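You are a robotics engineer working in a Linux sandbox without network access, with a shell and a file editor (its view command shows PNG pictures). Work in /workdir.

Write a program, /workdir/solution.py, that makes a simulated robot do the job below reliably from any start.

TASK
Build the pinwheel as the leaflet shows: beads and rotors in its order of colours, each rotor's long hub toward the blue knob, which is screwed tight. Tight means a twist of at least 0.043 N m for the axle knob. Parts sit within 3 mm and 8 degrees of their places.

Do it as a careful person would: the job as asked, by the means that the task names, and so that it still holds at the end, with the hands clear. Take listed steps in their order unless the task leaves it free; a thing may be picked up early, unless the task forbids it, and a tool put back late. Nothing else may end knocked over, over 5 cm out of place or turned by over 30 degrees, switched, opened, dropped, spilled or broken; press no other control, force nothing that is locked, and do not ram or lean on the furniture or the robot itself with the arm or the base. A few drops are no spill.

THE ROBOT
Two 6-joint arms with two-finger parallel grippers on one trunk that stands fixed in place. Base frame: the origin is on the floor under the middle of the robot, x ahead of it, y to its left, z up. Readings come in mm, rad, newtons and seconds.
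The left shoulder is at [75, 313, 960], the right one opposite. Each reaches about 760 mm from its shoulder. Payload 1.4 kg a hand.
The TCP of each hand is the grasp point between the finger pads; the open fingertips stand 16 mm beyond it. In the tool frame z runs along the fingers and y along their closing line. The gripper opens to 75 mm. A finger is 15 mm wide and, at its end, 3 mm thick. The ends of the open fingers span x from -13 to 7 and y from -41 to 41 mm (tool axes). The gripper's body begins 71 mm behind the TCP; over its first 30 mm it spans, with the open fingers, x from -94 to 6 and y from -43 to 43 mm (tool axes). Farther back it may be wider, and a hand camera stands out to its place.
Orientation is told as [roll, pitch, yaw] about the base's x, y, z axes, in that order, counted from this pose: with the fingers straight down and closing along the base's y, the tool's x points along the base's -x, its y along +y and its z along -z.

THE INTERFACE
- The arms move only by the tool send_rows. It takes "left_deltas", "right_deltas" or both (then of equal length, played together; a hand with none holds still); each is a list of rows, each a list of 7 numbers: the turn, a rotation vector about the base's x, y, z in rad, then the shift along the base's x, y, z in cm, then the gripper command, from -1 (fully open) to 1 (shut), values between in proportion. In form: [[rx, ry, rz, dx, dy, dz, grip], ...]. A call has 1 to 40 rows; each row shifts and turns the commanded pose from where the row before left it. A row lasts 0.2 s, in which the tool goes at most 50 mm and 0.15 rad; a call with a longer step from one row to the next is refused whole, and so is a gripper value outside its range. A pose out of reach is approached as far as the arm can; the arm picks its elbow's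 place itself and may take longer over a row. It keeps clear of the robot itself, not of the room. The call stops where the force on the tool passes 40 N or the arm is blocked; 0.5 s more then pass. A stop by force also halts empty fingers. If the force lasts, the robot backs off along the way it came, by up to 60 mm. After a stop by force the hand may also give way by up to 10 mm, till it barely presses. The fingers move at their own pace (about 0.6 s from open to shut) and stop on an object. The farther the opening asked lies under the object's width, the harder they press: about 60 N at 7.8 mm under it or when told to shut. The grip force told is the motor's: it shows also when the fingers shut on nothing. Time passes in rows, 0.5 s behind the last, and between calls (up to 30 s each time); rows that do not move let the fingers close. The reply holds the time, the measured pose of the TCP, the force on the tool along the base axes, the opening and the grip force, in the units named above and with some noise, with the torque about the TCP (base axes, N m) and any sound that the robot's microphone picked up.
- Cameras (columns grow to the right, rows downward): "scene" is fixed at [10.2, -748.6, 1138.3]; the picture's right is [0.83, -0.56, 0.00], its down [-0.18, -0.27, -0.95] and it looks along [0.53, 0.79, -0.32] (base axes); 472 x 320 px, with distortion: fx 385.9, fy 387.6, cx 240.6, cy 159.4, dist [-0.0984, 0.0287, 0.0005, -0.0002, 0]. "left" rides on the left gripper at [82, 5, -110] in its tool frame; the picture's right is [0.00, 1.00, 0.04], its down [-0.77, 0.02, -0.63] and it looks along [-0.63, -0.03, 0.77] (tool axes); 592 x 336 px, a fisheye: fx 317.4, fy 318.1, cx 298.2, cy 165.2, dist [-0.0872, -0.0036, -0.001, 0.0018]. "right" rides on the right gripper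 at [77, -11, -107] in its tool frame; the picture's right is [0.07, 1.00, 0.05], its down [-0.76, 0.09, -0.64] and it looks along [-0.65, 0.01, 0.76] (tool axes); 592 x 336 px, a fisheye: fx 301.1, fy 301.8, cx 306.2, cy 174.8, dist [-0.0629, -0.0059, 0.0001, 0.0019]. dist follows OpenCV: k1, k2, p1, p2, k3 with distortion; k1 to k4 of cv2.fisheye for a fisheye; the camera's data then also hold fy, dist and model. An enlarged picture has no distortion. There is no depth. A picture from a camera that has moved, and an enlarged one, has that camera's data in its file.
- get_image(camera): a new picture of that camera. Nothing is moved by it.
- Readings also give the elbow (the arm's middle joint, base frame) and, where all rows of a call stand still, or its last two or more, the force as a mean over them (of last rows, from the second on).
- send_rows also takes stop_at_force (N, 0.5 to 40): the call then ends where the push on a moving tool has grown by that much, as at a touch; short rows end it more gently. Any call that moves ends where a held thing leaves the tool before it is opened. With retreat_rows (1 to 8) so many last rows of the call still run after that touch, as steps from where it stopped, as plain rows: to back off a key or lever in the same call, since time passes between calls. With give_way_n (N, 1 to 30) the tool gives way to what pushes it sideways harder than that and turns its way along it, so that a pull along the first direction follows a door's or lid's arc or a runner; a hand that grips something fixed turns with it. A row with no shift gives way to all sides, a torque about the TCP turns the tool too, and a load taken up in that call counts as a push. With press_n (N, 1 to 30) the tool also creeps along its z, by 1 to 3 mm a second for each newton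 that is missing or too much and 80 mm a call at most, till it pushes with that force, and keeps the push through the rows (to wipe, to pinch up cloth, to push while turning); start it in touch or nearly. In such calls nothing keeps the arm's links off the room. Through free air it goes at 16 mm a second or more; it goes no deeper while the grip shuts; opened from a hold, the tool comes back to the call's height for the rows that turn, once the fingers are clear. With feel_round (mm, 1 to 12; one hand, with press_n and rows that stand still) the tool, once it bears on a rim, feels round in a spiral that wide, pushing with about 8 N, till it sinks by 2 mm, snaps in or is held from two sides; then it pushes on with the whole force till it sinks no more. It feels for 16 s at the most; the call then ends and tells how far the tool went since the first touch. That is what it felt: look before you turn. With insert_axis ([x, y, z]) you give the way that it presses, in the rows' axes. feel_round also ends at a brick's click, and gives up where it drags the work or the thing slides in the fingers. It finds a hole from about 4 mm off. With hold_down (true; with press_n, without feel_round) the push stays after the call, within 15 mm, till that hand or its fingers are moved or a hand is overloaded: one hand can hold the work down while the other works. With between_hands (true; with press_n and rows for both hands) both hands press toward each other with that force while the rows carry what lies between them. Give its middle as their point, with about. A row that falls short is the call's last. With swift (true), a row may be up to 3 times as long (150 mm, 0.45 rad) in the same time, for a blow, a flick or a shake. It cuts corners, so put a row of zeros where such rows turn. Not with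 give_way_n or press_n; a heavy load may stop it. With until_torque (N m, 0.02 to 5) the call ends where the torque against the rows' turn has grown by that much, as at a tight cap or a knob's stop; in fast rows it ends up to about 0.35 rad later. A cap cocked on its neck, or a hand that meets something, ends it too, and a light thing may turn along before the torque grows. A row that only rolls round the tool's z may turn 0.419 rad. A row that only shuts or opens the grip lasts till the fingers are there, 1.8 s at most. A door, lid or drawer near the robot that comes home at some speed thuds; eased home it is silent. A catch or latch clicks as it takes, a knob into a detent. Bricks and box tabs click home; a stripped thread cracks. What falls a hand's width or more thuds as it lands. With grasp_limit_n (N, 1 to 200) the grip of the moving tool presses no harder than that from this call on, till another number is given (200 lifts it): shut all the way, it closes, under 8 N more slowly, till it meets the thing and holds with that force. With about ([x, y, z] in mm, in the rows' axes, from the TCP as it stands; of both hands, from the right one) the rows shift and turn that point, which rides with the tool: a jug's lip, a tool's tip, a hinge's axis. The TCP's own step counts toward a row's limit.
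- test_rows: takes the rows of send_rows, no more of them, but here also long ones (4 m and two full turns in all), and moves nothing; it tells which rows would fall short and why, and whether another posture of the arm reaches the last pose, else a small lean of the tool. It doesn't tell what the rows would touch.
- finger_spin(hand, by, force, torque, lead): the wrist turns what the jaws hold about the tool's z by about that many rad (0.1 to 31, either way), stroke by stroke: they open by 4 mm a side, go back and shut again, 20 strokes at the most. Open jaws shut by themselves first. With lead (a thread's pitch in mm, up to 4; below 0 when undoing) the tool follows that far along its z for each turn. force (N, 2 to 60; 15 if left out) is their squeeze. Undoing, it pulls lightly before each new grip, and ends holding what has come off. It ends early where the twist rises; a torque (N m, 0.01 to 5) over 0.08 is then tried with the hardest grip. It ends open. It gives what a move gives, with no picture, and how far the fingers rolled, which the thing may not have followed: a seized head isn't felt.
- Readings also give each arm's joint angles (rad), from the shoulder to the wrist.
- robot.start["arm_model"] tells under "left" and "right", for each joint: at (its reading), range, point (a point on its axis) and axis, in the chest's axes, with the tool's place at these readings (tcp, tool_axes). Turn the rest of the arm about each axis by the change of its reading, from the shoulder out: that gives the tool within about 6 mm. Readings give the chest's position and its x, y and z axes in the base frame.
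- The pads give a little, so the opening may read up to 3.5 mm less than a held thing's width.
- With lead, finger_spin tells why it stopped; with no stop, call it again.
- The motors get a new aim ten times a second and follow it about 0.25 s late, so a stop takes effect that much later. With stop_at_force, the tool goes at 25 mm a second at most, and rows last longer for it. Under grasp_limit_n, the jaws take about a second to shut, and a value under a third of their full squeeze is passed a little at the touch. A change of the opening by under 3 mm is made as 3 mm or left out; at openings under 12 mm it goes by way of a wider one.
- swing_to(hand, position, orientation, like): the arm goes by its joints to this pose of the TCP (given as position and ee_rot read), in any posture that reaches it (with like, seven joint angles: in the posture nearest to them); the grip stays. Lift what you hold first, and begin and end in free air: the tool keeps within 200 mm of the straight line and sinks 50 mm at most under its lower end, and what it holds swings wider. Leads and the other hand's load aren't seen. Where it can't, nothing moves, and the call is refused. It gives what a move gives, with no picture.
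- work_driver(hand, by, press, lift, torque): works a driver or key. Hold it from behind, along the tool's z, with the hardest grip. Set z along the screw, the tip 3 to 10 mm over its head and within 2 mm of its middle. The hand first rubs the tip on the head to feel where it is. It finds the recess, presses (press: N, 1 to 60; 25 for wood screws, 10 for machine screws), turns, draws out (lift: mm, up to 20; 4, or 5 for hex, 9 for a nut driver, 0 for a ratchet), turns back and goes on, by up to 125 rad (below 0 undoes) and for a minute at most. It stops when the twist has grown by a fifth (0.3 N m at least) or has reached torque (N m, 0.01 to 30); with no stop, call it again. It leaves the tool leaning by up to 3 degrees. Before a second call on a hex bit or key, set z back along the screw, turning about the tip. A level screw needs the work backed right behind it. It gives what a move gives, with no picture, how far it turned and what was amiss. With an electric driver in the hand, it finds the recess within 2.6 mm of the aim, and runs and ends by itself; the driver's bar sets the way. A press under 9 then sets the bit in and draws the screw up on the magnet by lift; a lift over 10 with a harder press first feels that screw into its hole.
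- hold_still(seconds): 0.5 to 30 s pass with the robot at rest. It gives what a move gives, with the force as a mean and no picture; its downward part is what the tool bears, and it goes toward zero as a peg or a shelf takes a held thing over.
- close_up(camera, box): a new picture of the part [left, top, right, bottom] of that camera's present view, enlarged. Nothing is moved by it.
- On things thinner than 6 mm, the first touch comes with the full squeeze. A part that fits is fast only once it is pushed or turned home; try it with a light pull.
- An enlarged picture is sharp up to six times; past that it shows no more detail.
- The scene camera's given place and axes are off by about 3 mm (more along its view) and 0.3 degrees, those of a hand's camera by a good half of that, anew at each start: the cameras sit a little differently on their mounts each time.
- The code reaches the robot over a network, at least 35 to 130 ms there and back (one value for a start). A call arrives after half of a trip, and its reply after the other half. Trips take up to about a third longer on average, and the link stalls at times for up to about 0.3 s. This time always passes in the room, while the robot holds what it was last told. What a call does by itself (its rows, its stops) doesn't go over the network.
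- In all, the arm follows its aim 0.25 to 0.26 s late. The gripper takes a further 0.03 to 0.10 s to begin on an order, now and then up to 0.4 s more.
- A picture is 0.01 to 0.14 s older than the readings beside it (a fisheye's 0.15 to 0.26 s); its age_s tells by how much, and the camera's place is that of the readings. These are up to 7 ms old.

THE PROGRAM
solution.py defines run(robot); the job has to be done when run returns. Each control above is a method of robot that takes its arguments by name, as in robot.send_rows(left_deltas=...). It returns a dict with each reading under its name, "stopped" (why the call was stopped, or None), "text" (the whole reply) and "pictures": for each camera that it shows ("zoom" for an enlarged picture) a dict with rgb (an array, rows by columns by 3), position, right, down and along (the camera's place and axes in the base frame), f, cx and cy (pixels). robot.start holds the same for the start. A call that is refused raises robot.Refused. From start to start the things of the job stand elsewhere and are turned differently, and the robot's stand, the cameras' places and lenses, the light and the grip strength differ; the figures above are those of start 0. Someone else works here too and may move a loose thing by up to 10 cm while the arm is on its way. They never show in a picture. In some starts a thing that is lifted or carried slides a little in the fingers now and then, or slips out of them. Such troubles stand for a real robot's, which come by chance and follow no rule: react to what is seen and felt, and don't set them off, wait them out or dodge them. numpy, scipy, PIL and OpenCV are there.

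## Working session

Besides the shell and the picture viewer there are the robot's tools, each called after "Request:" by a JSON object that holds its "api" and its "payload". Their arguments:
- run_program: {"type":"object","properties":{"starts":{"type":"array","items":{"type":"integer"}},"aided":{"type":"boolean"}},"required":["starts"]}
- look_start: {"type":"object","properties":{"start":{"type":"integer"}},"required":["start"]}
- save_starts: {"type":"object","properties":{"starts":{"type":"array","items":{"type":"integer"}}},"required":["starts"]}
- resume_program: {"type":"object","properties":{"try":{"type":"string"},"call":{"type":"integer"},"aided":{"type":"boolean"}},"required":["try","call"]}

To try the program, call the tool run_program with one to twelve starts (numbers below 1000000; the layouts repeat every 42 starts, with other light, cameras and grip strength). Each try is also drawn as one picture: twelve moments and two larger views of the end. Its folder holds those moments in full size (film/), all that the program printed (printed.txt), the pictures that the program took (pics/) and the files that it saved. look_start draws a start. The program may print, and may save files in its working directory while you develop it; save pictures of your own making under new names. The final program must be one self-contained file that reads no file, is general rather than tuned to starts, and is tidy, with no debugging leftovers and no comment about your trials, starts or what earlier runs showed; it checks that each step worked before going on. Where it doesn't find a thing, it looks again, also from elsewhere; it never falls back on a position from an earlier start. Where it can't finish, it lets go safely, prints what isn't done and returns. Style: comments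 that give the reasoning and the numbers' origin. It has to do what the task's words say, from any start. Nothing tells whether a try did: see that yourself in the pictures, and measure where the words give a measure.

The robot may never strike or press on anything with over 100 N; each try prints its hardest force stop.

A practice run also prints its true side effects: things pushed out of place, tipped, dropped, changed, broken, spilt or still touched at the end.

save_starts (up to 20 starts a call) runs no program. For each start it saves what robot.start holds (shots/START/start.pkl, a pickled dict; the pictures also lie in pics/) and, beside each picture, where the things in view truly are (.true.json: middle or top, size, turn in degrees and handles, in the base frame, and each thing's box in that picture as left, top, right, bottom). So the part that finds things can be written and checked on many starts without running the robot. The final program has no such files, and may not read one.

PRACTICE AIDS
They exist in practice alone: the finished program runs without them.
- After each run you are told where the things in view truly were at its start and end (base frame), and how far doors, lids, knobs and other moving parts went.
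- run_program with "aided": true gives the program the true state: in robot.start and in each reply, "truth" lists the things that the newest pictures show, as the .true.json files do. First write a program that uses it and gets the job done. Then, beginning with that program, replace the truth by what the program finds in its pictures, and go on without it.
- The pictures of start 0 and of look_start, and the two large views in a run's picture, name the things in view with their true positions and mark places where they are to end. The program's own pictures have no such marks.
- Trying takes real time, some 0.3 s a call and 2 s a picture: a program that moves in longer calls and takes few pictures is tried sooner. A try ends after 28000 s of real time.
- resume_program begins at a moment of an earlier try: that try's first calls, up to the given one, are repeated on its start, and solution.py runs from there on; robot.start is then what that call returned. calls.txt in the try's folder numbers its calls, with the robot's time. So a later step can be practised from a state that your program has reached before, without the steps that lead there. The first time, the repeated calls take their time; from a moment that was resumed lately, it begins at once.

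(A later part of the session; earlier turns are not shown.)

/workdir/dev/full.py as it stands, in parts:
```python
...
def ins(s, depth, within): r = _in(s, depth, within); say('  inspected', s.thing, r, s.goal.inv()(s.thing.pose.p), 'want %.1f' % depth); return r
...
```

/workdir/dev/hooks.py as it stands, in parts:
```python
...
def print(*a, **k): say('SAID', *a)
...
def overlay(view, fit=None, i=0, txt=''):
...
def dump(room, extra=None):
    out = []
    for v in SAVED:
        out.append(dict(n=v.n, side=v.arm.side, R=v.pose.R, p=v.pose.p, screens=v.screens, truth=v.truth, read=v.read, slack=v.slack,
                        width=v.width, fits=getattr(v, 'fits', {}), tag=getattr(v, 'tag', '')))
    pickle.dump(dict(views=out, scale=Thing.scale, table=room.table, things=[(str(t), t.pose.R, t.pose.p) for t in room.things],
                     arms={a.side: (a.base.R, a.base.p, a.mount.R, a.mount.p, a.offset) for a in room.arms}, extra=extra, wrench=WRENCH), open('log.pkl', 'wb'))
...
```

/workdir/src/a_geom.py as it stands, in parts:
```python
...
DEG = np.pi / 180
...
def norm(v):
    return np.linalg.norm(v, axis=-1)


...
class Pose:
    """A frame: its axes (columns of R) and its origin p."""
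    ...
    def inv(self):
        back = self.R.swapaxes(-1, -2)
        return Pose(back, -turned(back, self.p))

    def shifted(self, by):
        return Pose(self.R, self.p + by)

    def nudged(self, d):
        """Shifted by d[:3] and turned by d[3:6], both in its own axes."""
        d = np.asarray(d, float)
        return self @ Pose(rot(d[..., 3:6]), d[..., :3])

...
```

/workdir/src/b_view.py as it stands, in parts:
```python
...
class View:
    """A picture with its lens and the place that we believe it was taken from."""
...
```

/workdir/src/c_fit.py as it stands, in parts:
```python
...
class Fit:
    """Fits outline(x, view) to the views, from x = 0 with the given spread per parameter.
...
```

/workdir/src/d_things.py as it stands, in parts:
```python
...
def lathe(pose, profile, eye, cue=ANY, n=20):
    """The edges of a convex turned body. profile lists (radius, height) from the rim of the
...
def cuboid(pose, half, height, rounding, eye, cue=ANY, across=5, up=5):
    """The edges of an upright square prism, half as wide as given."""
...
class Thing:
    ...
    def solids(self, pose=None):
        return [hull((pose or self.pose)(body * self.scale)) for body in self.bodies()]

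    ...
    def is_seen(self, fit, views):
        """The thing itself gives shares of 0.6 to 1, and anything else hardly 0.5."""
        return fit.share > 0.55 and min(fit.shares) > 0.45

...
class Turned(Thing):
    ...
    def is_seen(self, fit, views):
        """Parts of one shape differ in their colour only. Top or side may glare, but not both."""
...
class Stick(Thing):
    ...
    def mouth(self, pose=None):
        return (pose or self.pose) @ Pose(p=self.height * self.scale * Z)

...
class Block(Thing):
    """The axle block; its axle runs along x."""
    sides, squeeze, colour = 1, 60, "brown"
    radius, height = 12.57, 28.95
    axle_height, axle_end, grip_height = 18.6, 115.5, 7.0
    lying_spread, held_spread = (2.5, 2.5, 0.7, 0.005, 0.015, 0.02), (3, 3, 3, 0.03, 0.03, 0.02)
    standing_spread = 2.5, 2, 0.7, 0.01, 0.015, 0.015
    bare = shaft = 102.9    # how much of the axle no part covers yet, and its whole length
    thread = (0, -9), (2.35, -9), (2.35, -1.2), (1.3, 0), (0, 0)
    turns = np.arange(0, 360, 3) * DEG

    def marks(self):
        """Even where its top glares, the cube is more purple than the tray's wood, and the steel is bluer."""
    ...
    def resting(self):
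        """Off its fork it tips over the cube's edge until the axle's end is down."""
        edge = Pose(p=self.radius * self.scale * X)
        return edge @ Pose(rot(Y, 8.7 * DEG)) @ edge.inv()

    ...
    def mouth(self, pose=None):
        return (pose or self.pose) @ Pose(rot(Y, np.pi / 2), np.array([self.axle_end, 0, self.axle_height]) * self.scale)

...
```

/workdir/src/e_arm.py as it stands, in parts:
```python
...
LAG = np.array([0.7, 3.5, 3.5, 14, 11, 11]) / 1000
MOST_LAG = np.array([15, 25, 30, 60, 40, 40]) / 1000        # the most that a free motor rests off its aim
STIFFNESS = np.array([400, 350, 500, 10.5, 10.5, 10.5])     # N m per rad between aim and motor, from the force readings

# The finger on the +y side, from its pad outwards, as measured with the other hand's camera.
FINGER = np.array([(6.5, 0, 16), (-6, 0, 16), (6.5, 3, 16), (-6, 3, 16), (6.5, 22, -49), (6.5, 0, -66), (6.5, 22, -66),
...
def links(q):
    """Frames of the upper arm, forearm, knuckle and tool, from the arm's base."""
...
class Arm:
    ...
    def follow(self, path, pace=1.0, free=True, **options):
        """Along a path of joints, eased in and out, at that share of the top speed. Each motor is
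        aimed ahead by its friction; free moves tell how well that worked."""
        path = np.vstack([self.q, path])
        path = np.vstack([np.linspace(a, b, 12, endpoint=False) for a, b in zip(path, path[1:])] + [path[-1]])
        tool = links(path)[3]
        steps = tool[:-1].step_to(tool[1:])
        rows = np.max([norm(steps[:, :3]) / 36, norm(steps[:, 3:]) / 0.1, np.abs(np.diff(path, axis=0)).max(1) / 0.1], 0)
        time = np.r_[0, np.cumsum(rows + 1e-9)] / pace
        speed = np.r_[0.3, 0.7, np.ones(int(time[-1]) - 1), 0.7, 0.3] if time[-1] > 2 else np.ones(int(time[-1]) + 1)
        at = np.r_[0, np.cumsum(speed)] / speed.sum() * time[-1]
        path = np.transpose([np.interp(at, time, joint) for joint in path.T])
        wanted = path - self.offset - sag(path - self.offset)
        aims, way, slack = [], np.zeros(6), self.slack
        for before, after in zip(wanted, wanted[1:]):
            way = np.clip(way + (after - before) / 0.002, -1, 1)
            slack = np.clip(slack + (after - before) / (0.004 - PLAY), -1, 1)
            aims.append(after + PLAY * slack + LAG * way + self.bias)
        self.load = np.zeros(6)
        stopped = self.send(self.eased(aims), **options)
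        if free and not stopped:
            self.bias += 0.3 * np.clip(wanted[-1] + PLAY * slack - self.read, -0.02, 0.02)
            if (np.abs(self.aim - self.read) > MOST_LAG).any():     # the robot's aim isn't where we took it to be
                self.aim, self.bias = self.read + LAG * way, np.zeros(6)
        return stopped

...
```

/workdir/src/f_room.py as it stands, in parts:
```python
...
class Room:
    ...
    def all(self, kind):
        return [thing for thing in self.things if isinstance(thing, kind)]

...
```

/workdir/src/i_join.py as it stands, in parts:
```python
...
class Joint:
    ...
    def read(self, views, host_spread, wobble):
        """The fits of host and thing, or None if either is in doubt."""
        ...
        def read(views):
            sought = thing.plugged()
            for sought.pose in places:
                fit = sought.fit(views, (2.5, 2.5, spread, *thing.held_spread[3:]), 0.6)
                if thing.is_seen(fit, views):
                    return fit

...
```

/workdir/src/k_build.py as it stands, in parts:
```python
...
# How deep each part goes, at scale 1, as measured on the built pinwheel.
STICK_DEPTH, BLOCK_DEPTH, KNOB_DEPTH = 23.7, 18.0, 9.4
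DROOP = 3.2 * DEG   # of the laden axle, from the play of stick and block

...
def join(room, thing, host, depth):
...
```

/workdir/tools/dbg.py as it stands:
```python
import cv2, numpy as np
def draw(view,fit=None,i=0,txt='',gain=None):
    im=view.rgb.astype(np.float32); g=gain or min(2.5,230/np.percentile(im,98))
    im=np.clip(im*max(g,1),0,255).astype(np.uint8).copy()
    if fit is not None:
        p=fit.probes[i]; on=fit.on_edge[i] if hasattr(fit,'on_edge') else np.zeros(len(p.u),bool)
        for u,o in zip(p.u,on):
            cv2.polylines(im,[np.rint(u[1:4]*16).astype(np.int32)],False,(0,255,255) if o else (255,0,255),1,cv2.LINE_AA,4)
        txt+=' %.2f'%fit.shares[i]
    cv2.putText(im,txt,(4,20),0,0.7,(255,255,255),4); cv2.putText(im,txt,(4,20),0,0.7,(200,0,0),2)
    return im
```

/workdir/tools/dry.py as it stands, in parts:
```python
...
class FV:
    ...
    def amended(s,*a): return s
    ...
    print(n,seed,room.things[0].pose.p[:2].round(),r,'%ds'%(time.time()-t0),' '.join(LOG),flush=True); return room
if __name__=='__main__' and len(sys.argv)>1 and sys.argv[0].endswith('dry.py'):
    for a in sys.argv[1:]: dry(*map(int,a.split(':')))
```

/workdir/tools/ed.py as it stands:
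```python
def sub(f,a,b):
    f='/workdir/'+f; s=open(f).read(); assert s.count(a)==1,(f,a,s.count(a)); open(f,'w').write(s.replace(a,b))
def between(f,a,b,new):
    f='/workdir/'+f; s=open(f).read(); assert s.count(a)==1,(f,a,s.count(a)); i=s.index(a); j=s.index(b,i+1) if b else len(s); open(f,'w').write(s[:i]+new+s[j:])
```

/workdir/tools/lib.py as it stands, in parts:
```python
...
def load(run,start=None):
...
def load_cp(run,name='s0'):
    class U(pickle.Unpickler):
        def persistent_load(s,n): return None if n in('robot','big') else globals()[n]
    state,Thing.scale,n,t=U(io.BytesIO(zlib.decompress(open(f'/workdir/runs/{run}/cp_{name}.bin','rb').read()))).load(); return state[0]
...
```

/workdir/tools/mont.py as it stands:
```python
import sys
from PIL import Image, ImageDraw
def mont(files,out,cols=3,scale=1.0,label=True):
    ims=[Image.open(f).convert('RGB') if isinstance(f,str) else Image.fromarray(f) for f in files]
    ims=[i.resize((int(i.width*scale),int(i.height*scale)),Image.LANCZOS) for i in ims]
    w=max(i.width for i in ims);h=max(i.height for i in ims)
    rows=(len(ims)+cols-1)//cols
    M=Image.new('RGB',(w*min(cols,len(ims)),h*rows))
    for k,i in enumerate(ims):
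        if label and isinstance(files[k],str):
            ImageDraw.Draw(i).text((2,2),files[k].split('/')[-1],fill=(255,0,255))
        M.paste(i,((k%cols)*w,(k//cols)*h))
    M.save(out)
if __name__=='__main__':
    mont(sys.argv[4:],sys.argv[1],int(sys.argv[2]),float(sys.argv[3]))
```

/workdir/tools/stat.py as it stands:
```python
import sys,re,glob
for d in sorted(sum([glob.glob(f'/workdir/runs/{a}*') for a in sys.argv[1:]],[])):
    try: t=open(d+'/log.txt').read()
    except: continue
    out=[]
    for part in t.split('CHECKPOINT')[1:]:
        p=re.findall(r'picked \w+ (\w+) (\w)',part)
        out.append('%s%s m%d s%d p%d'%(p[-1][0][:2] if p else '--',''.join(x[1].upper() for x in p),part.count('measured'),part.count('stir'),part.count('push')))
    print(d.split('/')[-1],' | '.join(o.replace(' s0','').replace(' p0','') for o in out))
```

View /tmp/m.jpg

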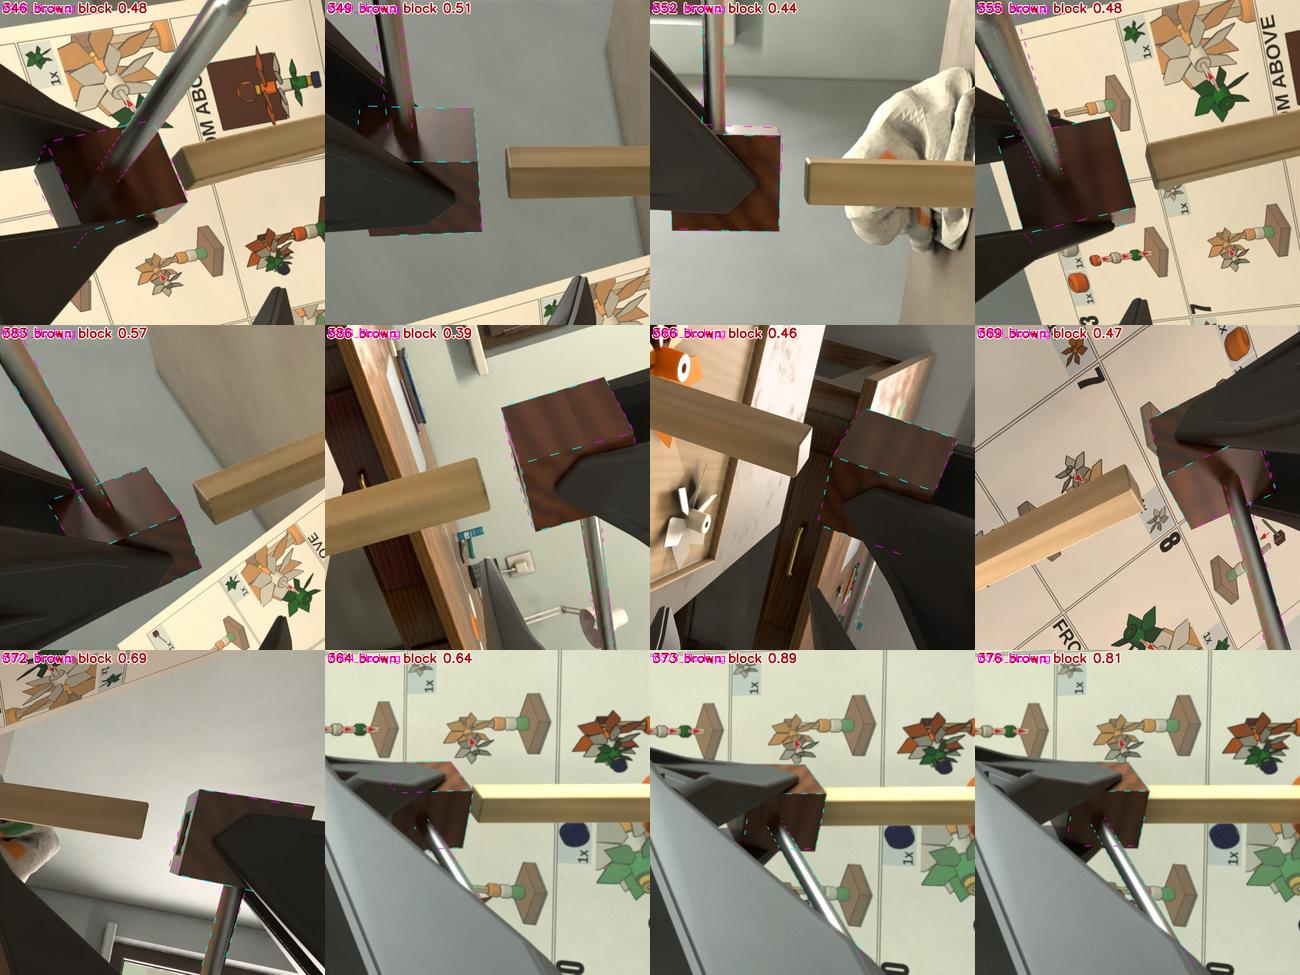

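```bash
cd /workdir && grep -c "isn't seen at the wooden stick" runs/05*/log.txt | grep -v ":0"; cat > /tmp/t13.py <<'EOF'
exec(open('/workdir/tools/lib.py').read())
D=[]
for d in sorted(glob.glob('/workdir/runs/05[3567]_start*')):
    L=pickle.load(open(d+'/log.pkl','rb')); W=[w for w in L['wrench'] if not w[2]]
    g=norm(links(np.array([w[3] for w in W]))[3].p-links(np.array([w[4] for w in W]))[3].p); D+=list(g)
    if (g>11).any(): print(d[-12:],[(w[0],int(x)) for w,x in zip(W,g) if x>11][:14])
print(np.percentile(D,[50,90,99,99.5]))
for r in '051','053','055','056','057':
    S=[]
    for d in sorted(glob.glob(f'/workdir/runs/{r}_start*')):
        L=pickle.load(open(d+'/log.pkl','rb')); c={l.split()[-1]:int(l[1:4]) for l in open(d+'/log.txt') if 'CHECKPOINT' in l}
        if 's4' not in c: continue
        s=[e['fits']['brown block'][2] for e in L['views'] if 'brown block' in e['fits'] and c['s4']<e['n']<c.get('s5',999) and e['fits']['brown block'][1][2]>L['table']+100]
        S.append('%s:%s'%(d.split('start')[1],','.join('%d'%(100*x) for x in s[:2])))
    print(r,*S)
EOF
python /tmp/t13.py
```

```text
runs/053_start91/log.txt:1
runs/056_start170/log.txt:1
runs/056_start171/log.txt:1
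runs/056_start187/log.txt:1
runs/057_start168/log.txt:2
runs/057_start217/log.txt:1
runs/057_start218/log.txt:1
053_start102 [(210, 14), (211, 17), (401, 14), (402, 15), (403, 16), (404, 19), (405, 23)]
/053_start51 [(167, 12), (168, 13), (169, 16), (170, 20), (355, 11), (356, 12), (357, 16), (358, 20)]
/053_start57 [(167, 12), (169, 12), (170, 13), (171, 15), (172, 22), (173, 28), (382, 13), (383, 14), (384, 18), (385, 17), (386, 18), (387, 20), (388, 24), (389, 28)]
/053_start58 [(188, 11), (189, 11), (190, 13), (191, 13), (192, 17), (193, 21), (347, 14), (348, 18)]
/053_start61 [(169, 15), (170, 15), (171, 22), (172, 27), (173, 28), (174, 28), (175, 22), (176, 27), (177, 28), (178, 28), (179, 35), (180, 31), (181, 34), (182, 40)]
/053_start85 [(165, 17), (166, 23), (167, 26), (168, 25), (169, 24), (170, 25), (171, 29), (172, 36), (173, 42), (320, 11), (321, 11), (322, 12), (323, 16), (324, 21)]
/053_start86 [(179, 12), (180, 15), (509, 19), (510, 23), (511, 23), (512, 26), (513, 24)]
/053_start87 [(205, 13), (206, 16), (376, 13), (377, 14), (378, 16), (379, 17), (380, 20), (381, 23)]
/053_start89 [(187, 16), (188, 23), (189, 26), (190, 26), (191, 27), (192, 27), (193, 28), (194, 27), (195, 29), (196, 35), (197, 41), (355, 13), (356, 15), (357, 19)]
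/053_start91 [(192, 12), (193, 11), (194, 13), (196, 13), (197, 15), (198, 19), (415, 11), (416, 11), (417, 12), (418, 16), (419, 16), (420, 17), (421, 23), (422, 27)]
/053_start94 [(168, 11), (169, 11), (170, 12), (171, 13), (172, 15), (173, 21), (174, 27), (416, 14), (417, 18)]
/053_start95 [(203, 14), (204, 17), (205, 16), (206, 16), (207, 16), (208, 16), (209, 16), (210, 17), (211, 21), (212, 26), (411, 11), (412, 12)]
055_start126 [(187, 14), (188, 15), (189, 23), (190, 30), (191, 29), (192, 36), (193, 36), (194, 43), (195, 43), (196, 49), (197, 41), (198, 47), (199, 47), (200, 53)]
055_start128 [(170, 11), (171, 15), (172, 15), (174, 15), (175, 14), (176, 18), (177, 22)]
055_start130 [(165, 18), (166, 25), (167, 32), (168, 24), (169, 25), (170, 27), (171, 28), (172, 30), (173, 37), (174, 43), (338, 11), (339, 15), (340, 20)]
055_start132 [(175, 17), (176, 24), (177, 29), (178, 21), (179, 25), (180, 27), (181, 28), (182, 21), (183, 27), (184, 27), (185, 33), (186, 39), (445, 11), (446, 12)]
055_start133 [(172, 13), (394, 11), (395, 11), (396, 13), (397, 18), (398, 22)]
055_start134 [(192, 11), (193, 14), (194, 15), (195, 14), (196, 14), (197, 15), (198, 15), (199, 14), (200, 14), (201, 15), (202, 20), (203, 24), (396, 12), (397, 15)]
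055_start136 [(165, 16), (166, 23), (167, 29), (168, 29), (169, 35), (170, 35), (171, 40), (172, 40), (173, 45), (174, 45), (175, 52), (176, 52), (197, 17), (198, 23)]
055_start138 [(182, 11), (184, 12), (185, 15), (186, 18), (349, 12), (350, 14)]
055_start139 [(171, 11), (172, 14), (341, 13), (342, 17)]
055_start140 [(165, 14), (166, 15), (167, 21), (168, 20), (169, 21), (170, 20), (171, 21), (172, 20), (173, 20), (174, 21), (175, 21), (176, 27), (177, 34), (340, 13)]
055_start141 [(163, 16), (164, 21), (165, 28), (166, 20), (167, 20), (168, 24), (169, 27), (170, 33), (171, 39), (324, 11), (325, 15), (326, 19)]
055_start143 [(164, 12), (165, 13), (166, 12), (167, 11), (168, 11), (169, 11), (170, 11), (171, 13), (172, 18), (173, 23), (326, 13)]
056_start168 [(227, 11)]
056_start169 [(198, 15), (199, 13), (200, 12), (201, 13), (202, 13), (203, 14), (204, 14), (205, 15), (206, 22), (207, 28), (368, 16), (369, 20), (370, 20), (371, 21)]
056_start170 [(173, 14), (174, 17), (384, 11), (605, 18)]
056_start171 [(175, 13), (176, 17), (450, 13), (451, 13), (452, 14), (453, 15), (454, 18), (455, 19), (456, 22)]
056_start172 [(167, 17), (168, 17), (169, 25), (170, 27), (171, 30), (172, 31), (173, 27), (174, 31), (175, 39), (176, 45), (361, 13), (362, 17)]
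056_start173 [(198, 15), (199, 21), (200, 27), (201, 26), (202, 25), (203, 25), (204, 25), (205, 26), (206, 25), (207, 26), (208, 32), (209, 38), (381, 11), (382, 15)]
056_start179 [(183, 14), (184, 14), (185, 14), (186, 14), (187, 14), (188, 14), (189, 14), (190, 19), (191, 23), (375, 11)]
056_start181 [(171, 14), (172, 17), (173, 19), (174, 19), (175, 19), (176, 21), (177, 22), (184, 17), (185, 21), (186, 21), (187, 21), (188, 19), (189, 21), (190, 23)]
056_start185 [(173, 14), (174, 17), (326, 13)]
056_start186 [(181, 14), (182, 17), (397, 13), (398, 16)]
056_start187 [(166, 14), (167, 19), (168, 20), (169, 19), (170, 21), (171, 26), (172, 25), (173, 26), (174, 27), (175, 34), (176, 39), (383, 11), (384, 13)]
057_start168 [(201, 11), (202, 12), (203, 15), (204, 15), (205, 15), (206, 15), (207, 16), (208, 16), (209, 21), (210, 25), (443, 11), (444, 12), (445, 13), (446, 13)]
057_start175 [(175, 11), (176, 12), (177, 15), (178, 17), (344, 11), (345, 12), (346, 12), (347, 13), (348, 14), (349, 18), (350, 22)]
057_start181 [(174, 11), (175, 13)]
057_start211 [(166, 16), (167, 23), (168, 27), (169, 27), (170, 27), (171, 28), (172, 28), (173, 27), (174, 29), (175, 36), (176, 42), (191, 16), (192, 23), (193, 29)]
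057_start214 [(166, 15), (167, 15), (168, 14), (169, 14), (170, 13), (171, 13), (172, 15), (173, 15), (174, 15), (175, 23), (176, 30), (332, 15), (333, 20), (334, 24)]
057_start215 [(219, 15), (220, 18), (221, 17), (222, 20), (223, 18), (224, 20), (225, 22), (226, 29), (227, 35), (389, 11), (390, 14), (391, 15), (392, 20), (393, 25)]
057_start217 [(175, 11), (176, 15), (425, 14), (426, 15), (427, 19), (428, 22)]
057_start218 [(200, 11), (201, 15), (202, 16), (203, 18), (204, 17), (205, 18), (206, 17), (207, 19), (208, 24), (209, 28), (437, 13)]
057_start220 [(166, 16), (167, 22), (168, 27), (169, 25), (170, 27), (171, 26), (172, 27), (173, 23), (174, 24), (175, 27), (176, 33), (177, 38), (334, 13), (335, 15)]
057_start222 [(192, 11), (193, 11), (194, 11), (195, 11), (196, 12), (197, 15), (198, 19), (371, 13), (372, 17)]
057_start224 [(225, 14), (226, 15), (227, 21), (228, 28), (229, 21), (230, 26), (231, 28), (232, 28), (233, 35), (234, 33), (235, 34), (236, 30), (237, 33), (238, 33)]
057_start228 [(222, 12), (223, 15), (224, 16), (225, 14), (226, 15), (227, 19), (228, 23), (405, 12), (406, 15)]
[ 2.71  4.83 21.66 27.53]
051 102:80,80 46:50,50 48:65,65 50:80,47 51:42,42 55:65,65 56:72,72 57:47,74 58:62,46 59:71,71 61:52,61 84:73,55
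053 102:59,53 51:60,69 57:55,44 58:69,69 61:52,51 85:60,61 86:60,59 87:69,67 89:65,65 91:44,52 94:58,73 95:50,41
055 126:78,78 128:63,49 130:69,59 132:60,68 133:56,42 134:72,72 136:63,63 138:61,61 139:70,59 140:71,71 141:90,51 143:69,69
056 169:46,56 170:54,45 171:66,66 172:56,53 173:61,53 179:73,62 181:61,61 185:64,64 186:64,64 187:61,50
057 168:52,50 175:71,71 181:63,63 211:50,66 214:65,65 215:71,57 217:43,41 218:59,59 220:70,70 222:75,75 224:70,70 228:65,65
```

```bash
cd /workdir && cat > /tmp/blk.py <<'EOF'
exec(open('/workdir/tools/lib.py').read())
out=[]
for d in sorted(glob.glob('/workdir/runs/05[3567]_start*')):
    run=os.path.basename(d); L=pickle.load(open(d+'/log.pkl','rb')); lines=open(d+'/log.txt').read().split('\n'); c={l.split()[-1]:int(l[1:4]) for l in lines if 'CHECKPOINT' in l}
    if 's4' not in c: continue
    ends=[int(l[1:4]) for l in lines if ('measured' in l or "isn't seen at" in l) and c['s4']<int(l[1:4])<c.get('s5',999)]
    begs=[int(l[1:4]) for l in lines if ('picked' in l or 'glance' in l or 'push' in l)]
    room=load_cp(run,'s4'); stick=room.all(Stick)[0]
    F=sorted([f for f in glob.glob(d+'/pics/*.png') if '/000_' not in f],key=lambda f:int(os.path.basename(f).split('_')[0]))
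    for m in ends:
        b=max(x for x in begs if x<m); V=[]
        for e,f in zip(L['views'],F):
            if b<e['n']<=m and 'brown block' in e['fits']:
                j=json.load(open(f[:-3]+'json')); j['rgb']=np.array(Image.open(f).convert('RGB')); V.append((e['n'],j,e['R'],e['p'],e['screens']+stick.solids(),e['fits']['brown block']))
        out.append((run,m,Thing.scale,V))
pickle.dump(out,open('/tmp/blk.pkl','wb')); print([(r[-3:],len(V)) for r,m,s,V in out])
EOF
python /tmp/blk.py; cat > /tmp/blk2.py <<'EOF'
exec(open('/workdir/tools/lib.py').read())
def cases():
    for run,m,Thing.scale,VV in pickle.load(open('/tmp/blk.pkl','rb')):
        V=[]
        for n,j,R,p,scr,fit in VV:
            v=View(j); v.pose=Pose(R,p); v.screens=scr; v.n=n; v.was=Pose(*fit[:2]); V.append(v)
        yield run,V
if __name__=='__main__':
    X_=[]
    for run,V in list(cases())[::2]:
        V=V[:2]; b=Block(V[1].was); b.pose=b.fit(V,b.held_spread,0.6).pose
        def outline(x,view):
            c=Block(b.pose); c.axle_height+=x[8]; c.radius+=x[10]; c.height+=x[11]
            pose=b.pose.nudged(x[:6]).shifted(view.pose.R[:,:2]@x[6:8]*V.index(view)); k=c.scale; tip=c.mouth(pose); r=2.85+x[9]
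            shaft=np.array([(0,-c.bare),(r,-c.bare),(r,-10.5),(0,-10.5)])
            return cuboid(pose,c.radius*k,c.height*k,0.3,view.pose.p,c.cue)+lathe(tip,shaft*k,view.pose.p)[2:]
        f=Fit(outline,[.7,.7,.7,.01,.01,.01,.6,.6,.4,.3,.2,.3],V,1.2); print(run[-3:],f.x[8:],'%.2f'%f.share); X_.append(f.x[8:])
    print(np.median(X_,0),np.std(X_,0))
EOF
python /tmp/blk2.py
```

```text
Traceback (most recent call last):
  File "/tmp/blk.py", line 7, in <module>
    begs=[int(l[1:4]) for l in lines if ('picked' in l or 'glance' in l or 'push' in l)]
          ~~~^^^^^^^^
ValueError: invalid literal for int() with base 10: '   '
Traceback (most recent call last):
  File "/tmp/blk2.py", line 10, in <module>
    for run,V in list(cases())[::2]:
                 ~~~~^^^^^^^^^
  File "/tmp/blk2.py", line 3, in cases
    for run,m,Thing.scale,VV in pickle.load(open('/tmp/blk.pkl','rb')):
                                            ~~~~^^^^^^^^^^^^^^^^^^^^^
FileNotFoundError: [Errno 2] No such file or directory: '/tmp/blk.pkl'
```

```bash
cd /workdir && sed -i "s#lines=open(d+'/log.txt').read().split('\\\\n');#lines=[l for l in open(d+'/log.txt') if l.startswith('[')];#" /tmp/blk.py && sed -i 's/for run,V in list(cases())\[::2\]:/for run,V in itertools.islice(cases(),0,None,2):/' /tmp/blk2.py && python /tmp/blk.py && python /tmp/blk2.py
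```

```text
[('102', 3), ('t51', 3), ('t57', 5), ('t57', 5), ('t58', 2), ('t61', 4), ('t85', 3), ('t86', 3), ('t87', 5), ('t89', 3), ('t91', 5), ('t91', 2), ('t94', 3), ('t94', 3), ('t94', 2), ('t95', 13), ('126', 2), ('128', 4), ('130', 3), ('132', 4), ('132', 4), ('133', 4), ('134', 2), ('136', 2), ('138', 2), ('139', 3), ('140', 2), ('141', 4), ('143', 2), ('169', 3), ('170', 5), ('170', 2), ('171', 2), ('171', 5), ('171', 4), ('171', 5), ('172', 5), ('172', 2), ('173', 5), ('179', 3), ('181', 2), ('185', 2), ('186', 2), ('186', 6), ('187', 5), ('187', 8), ('168', 5), ('168', 5), ('168', 4), ('175', 2), ('181', 2), ('211', 3), ('214', 2), ('215', 3), ('217', 5), ('217', 3), ('218', 2), ('218', 5), ('218', 2), ('220', 4), ('222', 2), ('224', 2), ('228', 2), ('228', 3)]
102 [-1.16 -0.    0.09  0.13] 0.77
t57 [-1.22 -0.01  0.03  0.17] 0.79
t58 [-0.61  0.02  0.04  0.14] 0.72
t85 [ 0.82 -0.21 -0.08 -0.14] 0.76
t87 [-1.13 -0.02  0.03  0.26] 0.85
t91 [-1.22  0.01  0.03  0.03] 0.85
t94 [-1.23 -0.01  0.01 -0.04] 0.86
t94 [-1.15 -0.01  0.04  0.05] 0.86
126 [-1.22  0.01  0.02  0.08] 0.84
130 [-1.09 -0.08  0.01  0.15] 0.92
132 [-1.05  0.03  0.11  0.27] 0.85
134 [-0.35  0.21 -0.04 -0.04] 0.70
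138 [-1.18 -0.05  0.07  0.18] 0.97
140 [-1.04 -0.21 -0.05 -0.02] 0.77
143 [-0.72 -0.25  0.09  0.26] 0.79
170 [-1.16  0.04  0.06 -0.03] 0.89
171 [-1.13 -0.01  0.03  0.22] 0.77
171 [-1.19  0.01  0.05  0.11] 0.90
172 [-1.19  0.1   0.03  0.  ] 0.85
173 [-1.25 -0.01 -0.    0.04] 0.81
181 [-1.16  0.03  0.09  0.16] 0.80
186 [-1.15 -0.01 -0.02  0.1 ] 0.88
187 [-1.2   0.01  0.01  0.09] 0.91
168 [-1.24  0.03  0.04  0.05] 0.95
168 [-1.47 -0.26 -0.01  0.05] 0.84
181 [-1.1   0.05  0.03  0.14] 0.90
214 [-0.93  0.05  0.04  0.09] 0.73
217 [-1.12  0.03  0.09  0.25] 0.79
218 [-1.22 -0.03  0.02  0.05] 0.94
218 [0.52 0.43 0.03 0.04] 0.62
222 [-1.14 -0.04  0.06  0.15] 0.85
228 [-1.09  0.01  0.02  0.02] 0.84
[-1.15  0.    0.03  0.09] [0.47 0.12 0.04 0.1 ]
```

```bash
cd /workdir && cat > /tmp/blk3.py <<'EOF'
exec(open('/workdir/tools/lib.py').read())
rows=[]; ins=[]
for d in sorted(glob.glob('/workdir/runs/057_start*'))[int(sys.argv[1])::2]:
    run=os.path.basename(d); L=pickle.load(open(d+'/log.pkl','rb')); lines=[l for l in open(d+'/log.txt') if l.startswith('[')]; c={l.split()[-1]:int(l[1:4]) for l in lines if 'CHECKPOINT' in l}
    F=sorted([f for f in glob.glob(d+'/pics/*.png') if '/000_' not in f],key=lambda f:int(os.path.basename(f).split('_')[0]))
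    def views(m,k,extra=None):
        V=[]
        for e,f in [(e,f) for e,f in zip(L['views'],F) if e['n']<=m and 'brown block' in e['fits']][-k:]:
            j=json.load(open(f[:-3]+'json')); j['rgb']=np.array(Image.open(f).convert('RGB')); v=View(j); v.pose=Pose(e['R'],e['p']); v.screens=e['screens']; v.fits=e['fits']; V.append(v)
        return V
    room=load_cp(run,'s5'); stick=room.all(Stick)[0]; V=views(c['s5'],2); o=[]
    for h in 18.6,17.4:
        Block.axle_height=h; b=Block(room.all(Block)[0].pose); f=b.fit(V,(2.5,2.5,2.5,.03,.03,.02),0.6); o+=[-stick.mouth().inv()(f.pose.p)[2]/Thing.scale,f.share]
    ins.append(o)
    for s in 5,6,8,9,10:
        room=load_cp(run,'s%d'%s); blk=room.all(Block)[0]; m=min(int(l[1:4]) for l in lines if 'measured' in l and int(l[1:4])>c['s%d'%s]); V=views(m,4)
        name=[k for k in V[-2].fits if k!='brown block'][0]; t=[t for t in room.things if str(t)==name][0]; t.pose=Pose(*V[-2].fits[name][:2]); V=[v.amended(t) for v in V]
        P=Pose(*V[-1].fits['brown block'][:2]); fs=[]
        for h in 18.6,17.4:
            Block.axle_height=h; blk.pose=P@Pose(p=(18.6-h)*Z/2); f=blk.fit(V,blk.standing_spread,0.6); fs.append((f,blk.mouth(f.pose)))
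        a,b=fs[0][1],fs[1][1]; rows.append([s,fs[0][0].share,fs[1][0].share,(b.p-a.p)[2],(b.p-a.p)@a.z,(b.p-a.p)@a.y,a.z[2]/DEG,b.z[2]/DEG])
rows=np.array(rows); print(np.array(ins))
for s in 5,6,8,9,10: print(rows[rows[:,0]==s].mean(0),rows[rows[:,0]==s].std(0)[3:])
EOF
(python /tmp/blk3.py 0 > /tmp/t7a.txt 2>&1 & python /tmp/blk3.py 1 > /tmp/t7b.txt 2>&1; wait); cat /tmp/t7a.txt /tmp/t7b.txt
```

```text
[[17.59  0.7  17.54  0.85]
 [18.24  0.67 17.41  0.84]
 [17.31  0.79 17.12  0.86]
 [17.97  0.77 17.67  0.88]
 [18.26  0.85 17.94  0.89]
 [18.68  0.83 18.55  0.87]]
[ 5.    0.8   0.9   0.08 -0.04  0.09 -2.21 -1.91] [0.24 0.1  0.48 0.25 0.04]
[ 6.    0.8   0.86  0.36 -0.12 -0.08 -2.57 -2.06] [0.31 0.12 0.25 0.15 0.07]
[ 8.    0.83  0.86  0.21  0.   -0.04 -3.04 -2.48] [0.16 0.12 0.23 0.11 0.17]
[ 9.    0.85  0.83  0.08 -0.01 -0.07 -3.28 -2.82] [0.16 0.1  0.17 0.1  0.17]
[10.    0.88  0.87 -0.05  0.03  0.06 -3.12 -2.72] [0.2  0.09 0.09 0.24 0.15]
[[16.96  0.74 16.8   0.87]
 [17.29  0.86 16.91  0.9 ]
 [18.06  0.78 17.92  0.89]
 [17.74  0.82 17.54  0.94]
 [18.06  0.86 18.03  0.86]
 [16.9   0.85 16.86  0.93]]
[ 5.    0.78  0.88 -0.06 -0.01 -0.05 -2.14 -1.85] [0.11 0.13 0.36 0.23 0.1 ]
[ 6.    0.78  0.83  0.21 -0.13  0.15 -2.54 -2.  ] [0.18 0.12 0.31 0.25 0.25]
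[ 8.    0.87  0.9   0.15  0.02  0.1  -2.91 -2.43] [0.31 0.11 0.28 0.14 0.11]
[ 9.    0.84  0.85  0.1  -0.08 -0.04 -3.17 -2.72] [0.18 0.15 0.1  0.18 0.17]
[10.    0.85  0.86 -0.04  0.01  0.05 -3.29 -2.76] [0.08 0.08 0.07 0.15 0.16]
```

```bash
cd /workdir && cat > /tmp/blk4.py <<'EOF'
exec(open('/tmp/blk2.py').read().split("if __name__")[0])
if sys.argv[1]=='0':
  for run,V in cases():
    V=V[:2]; o=[]
    for h,H in (18.6,28.95),(17.4,29.05):
        Block.axle_height,Block.height=h,H; b=Block(V[1].was); f=b.fit(V,b.held_spread,0.4); o.append('%d'%(100*min(f.shares)))
    print(run[-3:]+':'+'>'.join(o),end=' ')
else:
  R=[]
  for d in sorted(glob.glob('/workdir/runs/05[67]_start*')):
    run=os.path.basename(d); L=pickle.load(open(d+'/log.pkl','rb')); Thing.scale=L['scale']
    F=sorted([f for f in glob.glob(d+'/pics/*.png') if '/000_' not in f],key=lambda f:int(os.path.basename(f).split('_')[0]))
    for e,f in zip(L['views'],F):
        if 'brown block' not in e['fits']: continue
        P=Pose(*e['fits']['brown block'][:2])
        if P.p[2]>L['table']+30 or e['fits']['brown block'][2]<0.55: continue
        j=json.load(open(f[:-3]+'json')); j['rgb']=np.array(Image.open(f).convert('RGB')); v=View(j); v.pose=Pose(e['R'],e['p']); v.screens=e['screens']; o=[]
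        for h,H in (18.6,28.95),(17.4,29.05):
            Block.axle_height,Block.height=h,H; b=Block(P); g=b.fit([v],b.lying_spread); o+=[g.share,b.is_seen(g,[v]),-g.pose.x[2]/DEG]
        R.append(o)
  R=np.array(R); t=R[:,2]>5; print(t.sum(),R[t].mean(0),(~t).sum(),R[~t].mean(0))
EOF
(python /tmp/blk4.py 0 > /tmp/t7a.txt 2>&1 & python /tmp/blk4.py 1 > /tmp/t7b.txt 2>&1; wait); cat /tmp/t7a.txt; echo; cat /tmp/t7b.txt
```

```text
102:54>63 t51:50>85 t57:37>58 t57:33>76 t58:64>58 t61:40>81 t85:57>78 t86:50>53 t87:46>72 t89:51>81 t91:50>76 t91:58>77 t94:48>84 t94:36>94 t94:71>86 t95:51>89 126:70>78 128:42>76 130:47>90 132:50>69 132:46>71 133:43>63 134:63>66 136:50>92 138:48>88 139:68>94 140:60>62 141:36>83 143:66>83 169:45>51 170:42>87 170:65>75 171:59>56 171:46>69 171:47>82 171:50>91 172:48>76 172:75>91 173:59>78 179:52>69 181:49>67 185:60>90 186:51>86 186:52>68 187:35>81 187:47>89 168:47>93 168:45>85 168:57>84 175:64>84 181:59>81 211:69>80 214:62>66 215:50>89 217:45>56 217:52>78 218:56>88 218:52>92 218:70>58 220:63>83 222:65>72 224:68>70 228:62>69 228:46>59 
20 [0.78 1.   8.42 0.81 1.   8.49] 70 [ 0.73  1.   -0.11  0.78  1.   -0.22]
```

```bash
cd /workdir && python - <<'EOF'
exec(open('/workdir/tools/ed.py').read())
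sub('src/d_things.py', "radius, height = 12.57, 28.95", "radius, height = 12.6, 29.05")
sub('src/d_things.py', "grip_height = 18.6, 115.5", "grip_height = 17.4, 115.5")
sub('src/d_things.py', "8.7 * DEG", "8.45 * DEG")
sub('src/k_build.py', "23.7, 18.0, 9.4", "23.7, 17.5, 9.4")
sub('src/k_build.py', "DROOP = 3.2 * DEG", "DROOP = 2.8 * DEG")
sub('src/e_arm.py', "MOST_LAG = np.array([15, 25, 30, 60, 40, 40]) / 1000        # the most that a free motor rests off its aim\n", "")
sub('src/e_arm.py', "from the force readings\n", "from the force readings\nMOST_LAG = 12   # mm; a free tool rests up to 9 mm off its aim\n")
sub('src/e_arm.py', "            if (np.abs(self.aim - self.read) > MOST_LAG).any():     # the robot's aim isn't where we took it to be\n",
 "            if norm(links(self.aim)[3].p - links(self.read)[3].p) > MOST_LAG:   # so the robot aims elsewhere\n")
EOF
cat > /tmp/t14.py <<'EOF'
exec(open('/workdir/tools/lib.py').read())
S={}
for d in sorted(glob.glob('/workdir/runs/05[567]_start*')):
    L=pickle.load(open(d+'/log.pkl','rb'))
    for e in L['views']:
        for k,(R,p,s) in e['fits'].items():
            S.setdefault((k,'up' if p[2]>L['table']+35 else 'low'),[]).append(s)
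for k in sorted(S): print(k,len(S[k]),np.percentile(S[k],[5,25,50,75]))
EOF
python /tmp/t14.py; python tools/stat.py 057 | tail -30 | cut -c1-200
```

```text
('blue knob', 'low') 138 [0.88 0.94 0.97 0.99]
('blue knob', 'up') 177 [0.67 0.84 0.97 1.  ]
('brown block', 'low') 130 [0.7  0.83 0.87 0.97]
('brown block', 'up') 2225 [0.57 0.73 0.8  0.85]
('brown foot', 'low') 430 [0.67 0.81 0.88 0.92]
('brown foot', 'up') 1 [0.45 0.45 0.45 0.45]
('green bead', 'low') 189 [0.82 0.9  0.93 0.95]
('green bead', 'up') 121 [0.71 0.83 0.88 0.94]
('green rotor', 'low') 114 [0.88 0.95 0.98 1.  ]
('green rotor', 'up') 208 [0.5  0.65 0.93 0.98]
('orange bead', 'low') 107 [0.86 0.93 0.98 0.99]
('orange bead', 'up') 194 [0.74 0.84 0.9  0.94]
('orange rotor', 'low') 113 [0.87 0.94 0.97 1.  ]
('orange rotor', 'up') 192 [0.56 0.74 0.93 0.99]
('white bead', 'low') 111 [0.83 0.93 0.98 1.  ]
('white bead', 'up') 198 [0.72 0.85 0.91 0.95]
('white leaflet', 'low') 295 [0.91 0.96 0.99 0.99]
('white rotor', 'low') 120 [0.85 0.94 0.97 1.  ]
('white rotor', 'up') 188 [0.62 0.82 0.93 1.  ]
('wooden stick', 'low') 1749 [0.71 0.87 0.93 0.97]
('wooden stick', 'up') 98 [0.4  0.9  0.93 1.  ]
('wooden sticktray', 'low') 252 [0.76 0.84 0.88 0.92]
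('wooden tray', 'low') 252 [0.69 0.84 0.91 0.93]
('yellow spacer', 'low') 279 [0.84 0.9  0.94 0.98]
('yellow spacer', 'up') 385 [0.59 0.82 0.91 0.96]
057_start168 stLL m2 s1 p1 | beL m1 | beL m1 | beL m1 | blLRRR m1 p1 | spLR m1 s1 | roR m1 | roR m1 | roR m1 | spLR m1 | knR m1
057_start175 stL m1 p1 | beR m1 | beL m1 | beL m1 | blLR m1 p1 | spR m1 | roR m1 | roR m1 | roR m1 | spLR m1 | knRR m1
057_start181 stL m1 s1 p1 | beL m1 | beL m1 | beL m1 | blR m1 s1 p1 | spL m1 | roRL m1 | roRL m1 | roL m1 | spLL m1 | knRL m1
057_start211 stL m1 p2 | beL m1 | beL m1 | beL m1 | blR m1 p1 | spRR m1 | roR m1 | roR m1 | roR m1 | spRR m1 | knR m1 s1
057_start214 stL m1 p1 | beL m1 | beL m1 | beL m1 s1 | blLR m1 p1 | spLR m1 | roR m1 | roR m1 | roR m1 | spLR m1 | knR m1
057_start215 stLL m2 s1 p1 | beL m1 s1 | beL m1 | beL m1 | blLR m1 s1 p1 | spLR m1 | roR m1 | roR m1 s1 | roR m1 | spLR m1 | knRR m1 s1
057_start217 stL m1 s1 p1 | beR m2 s1 | beL m1 | beL m2 s1 | blLRR m1 p1 | spLR m2 s1 | roR m1 | roR m1 | roR m1 | spR m1 | knRR m1
057_start218 stRR m1 p1 | beLR m1 | beLR m1 | beR m1 | blRR m2 s1 p1 | spR m1 | roR m1 | roR m1 | roR m1 | spR m1 | knR m1 s1
057_start220 stL m1 p1 | beL m1 | beL m1 | beL m1 s1 | blL m1 p1 | spLL m1 | roRL m1 | roRL m1 | roRL m1 | spL m1 | knRL m1 s1
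057_start222 stR m1 p1 | beL m1 | beL m1 | beR m1 | blRL m1 p1 | spL m1 | roRL m1 s1 | roRL m1 | roRL m1 s1 | spL m1 | knRL m1 s1
057_start224 stL m4 s3 p1 | beL m1 s1 | beL m1 | beL m1 | blR m1 p1 | spLR m1 | roR m1 | roR m1 | roR m1 s1 | spR m1 | knR m1
057_start228 stL m1 s1 p1 | beL m1 | beL m1 | beL m1 | blLR m2 s1 p1 | spR m1 | roR m1 | roR m1 | roR m1 | spR m2 s1 | knRR m1
```

```bash
cd /workdir && cat > /tmp/blk5.py <<'EOF'
exec(open('/workdir/tools/lib.py').read())
k=0
for d,s in zip(sorted(glob.glob('/workdir/runs/057_start*'))[1::5],(5,9,10)):
    run=os.path.basename(d); L=pickle.load(open(d+'/log.pkl','rb')); lines=[l for l in open(d+'/log.txt') if l.startswith('[')]; c={l.split()[-1]:int(l[1:4]) for l in lines if 'CHECKPOINT' in l}
    F=sorted([f for f in glob.glob(d+'/pics/*.png') if '/000_' not in f],key=lambda f:int(os.path.basename(f).split('_')[0]))
    room=load_cp(run,'s%d'%s); blk=room.all(Block)[0]; m=min(int(l[1:4]) for l in lines if 'measured' in l and int(l[1:4])>c['s%d'%s]); V=[]
    for e,f in [(e,f) for e,f in zip(L['views'],F) if e['n']<=m and 'brown block' in e['fits']][-4:]:
        j=json.load(open(f[:-3]+'json')); j['rgb']=np.array(Image.open(f).convert('RGB')); v=View(j); v.pose=Pose(e['R'],e['p']); v.screens=e['screens']; v.fits=e['fits']; V.append(v)
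    name=[k for k in V[-2].fits if k!='brown block'][0]; t=[t for t in room.things if str(t)==name][0]; t.pose=Pose(*V[-2].fits[name][:2]); V=[v.amended(t) for v in V]
    blk.pose=Pose(*V[-1].fits['brown block'][:2])@Pose(p=0.6*Z); f=blk.fit(V,blk.standing_spread,0.6)
    for i,v in enumerate(V): cv2.imwrite(f'/tmp/rj_{k:02d}.jpg',overlay(v,f,i,run[-3:])[...,::-1]); k+=1
EOF
rm /tmp/rj_*; python /tmp/blk5.py; python tools/mont.py /tmp/m.jpg 4 0.7 /tmp/rj_*
```

```text
rm: cannot remove '/tmp/rj_*': No such file or directory
```

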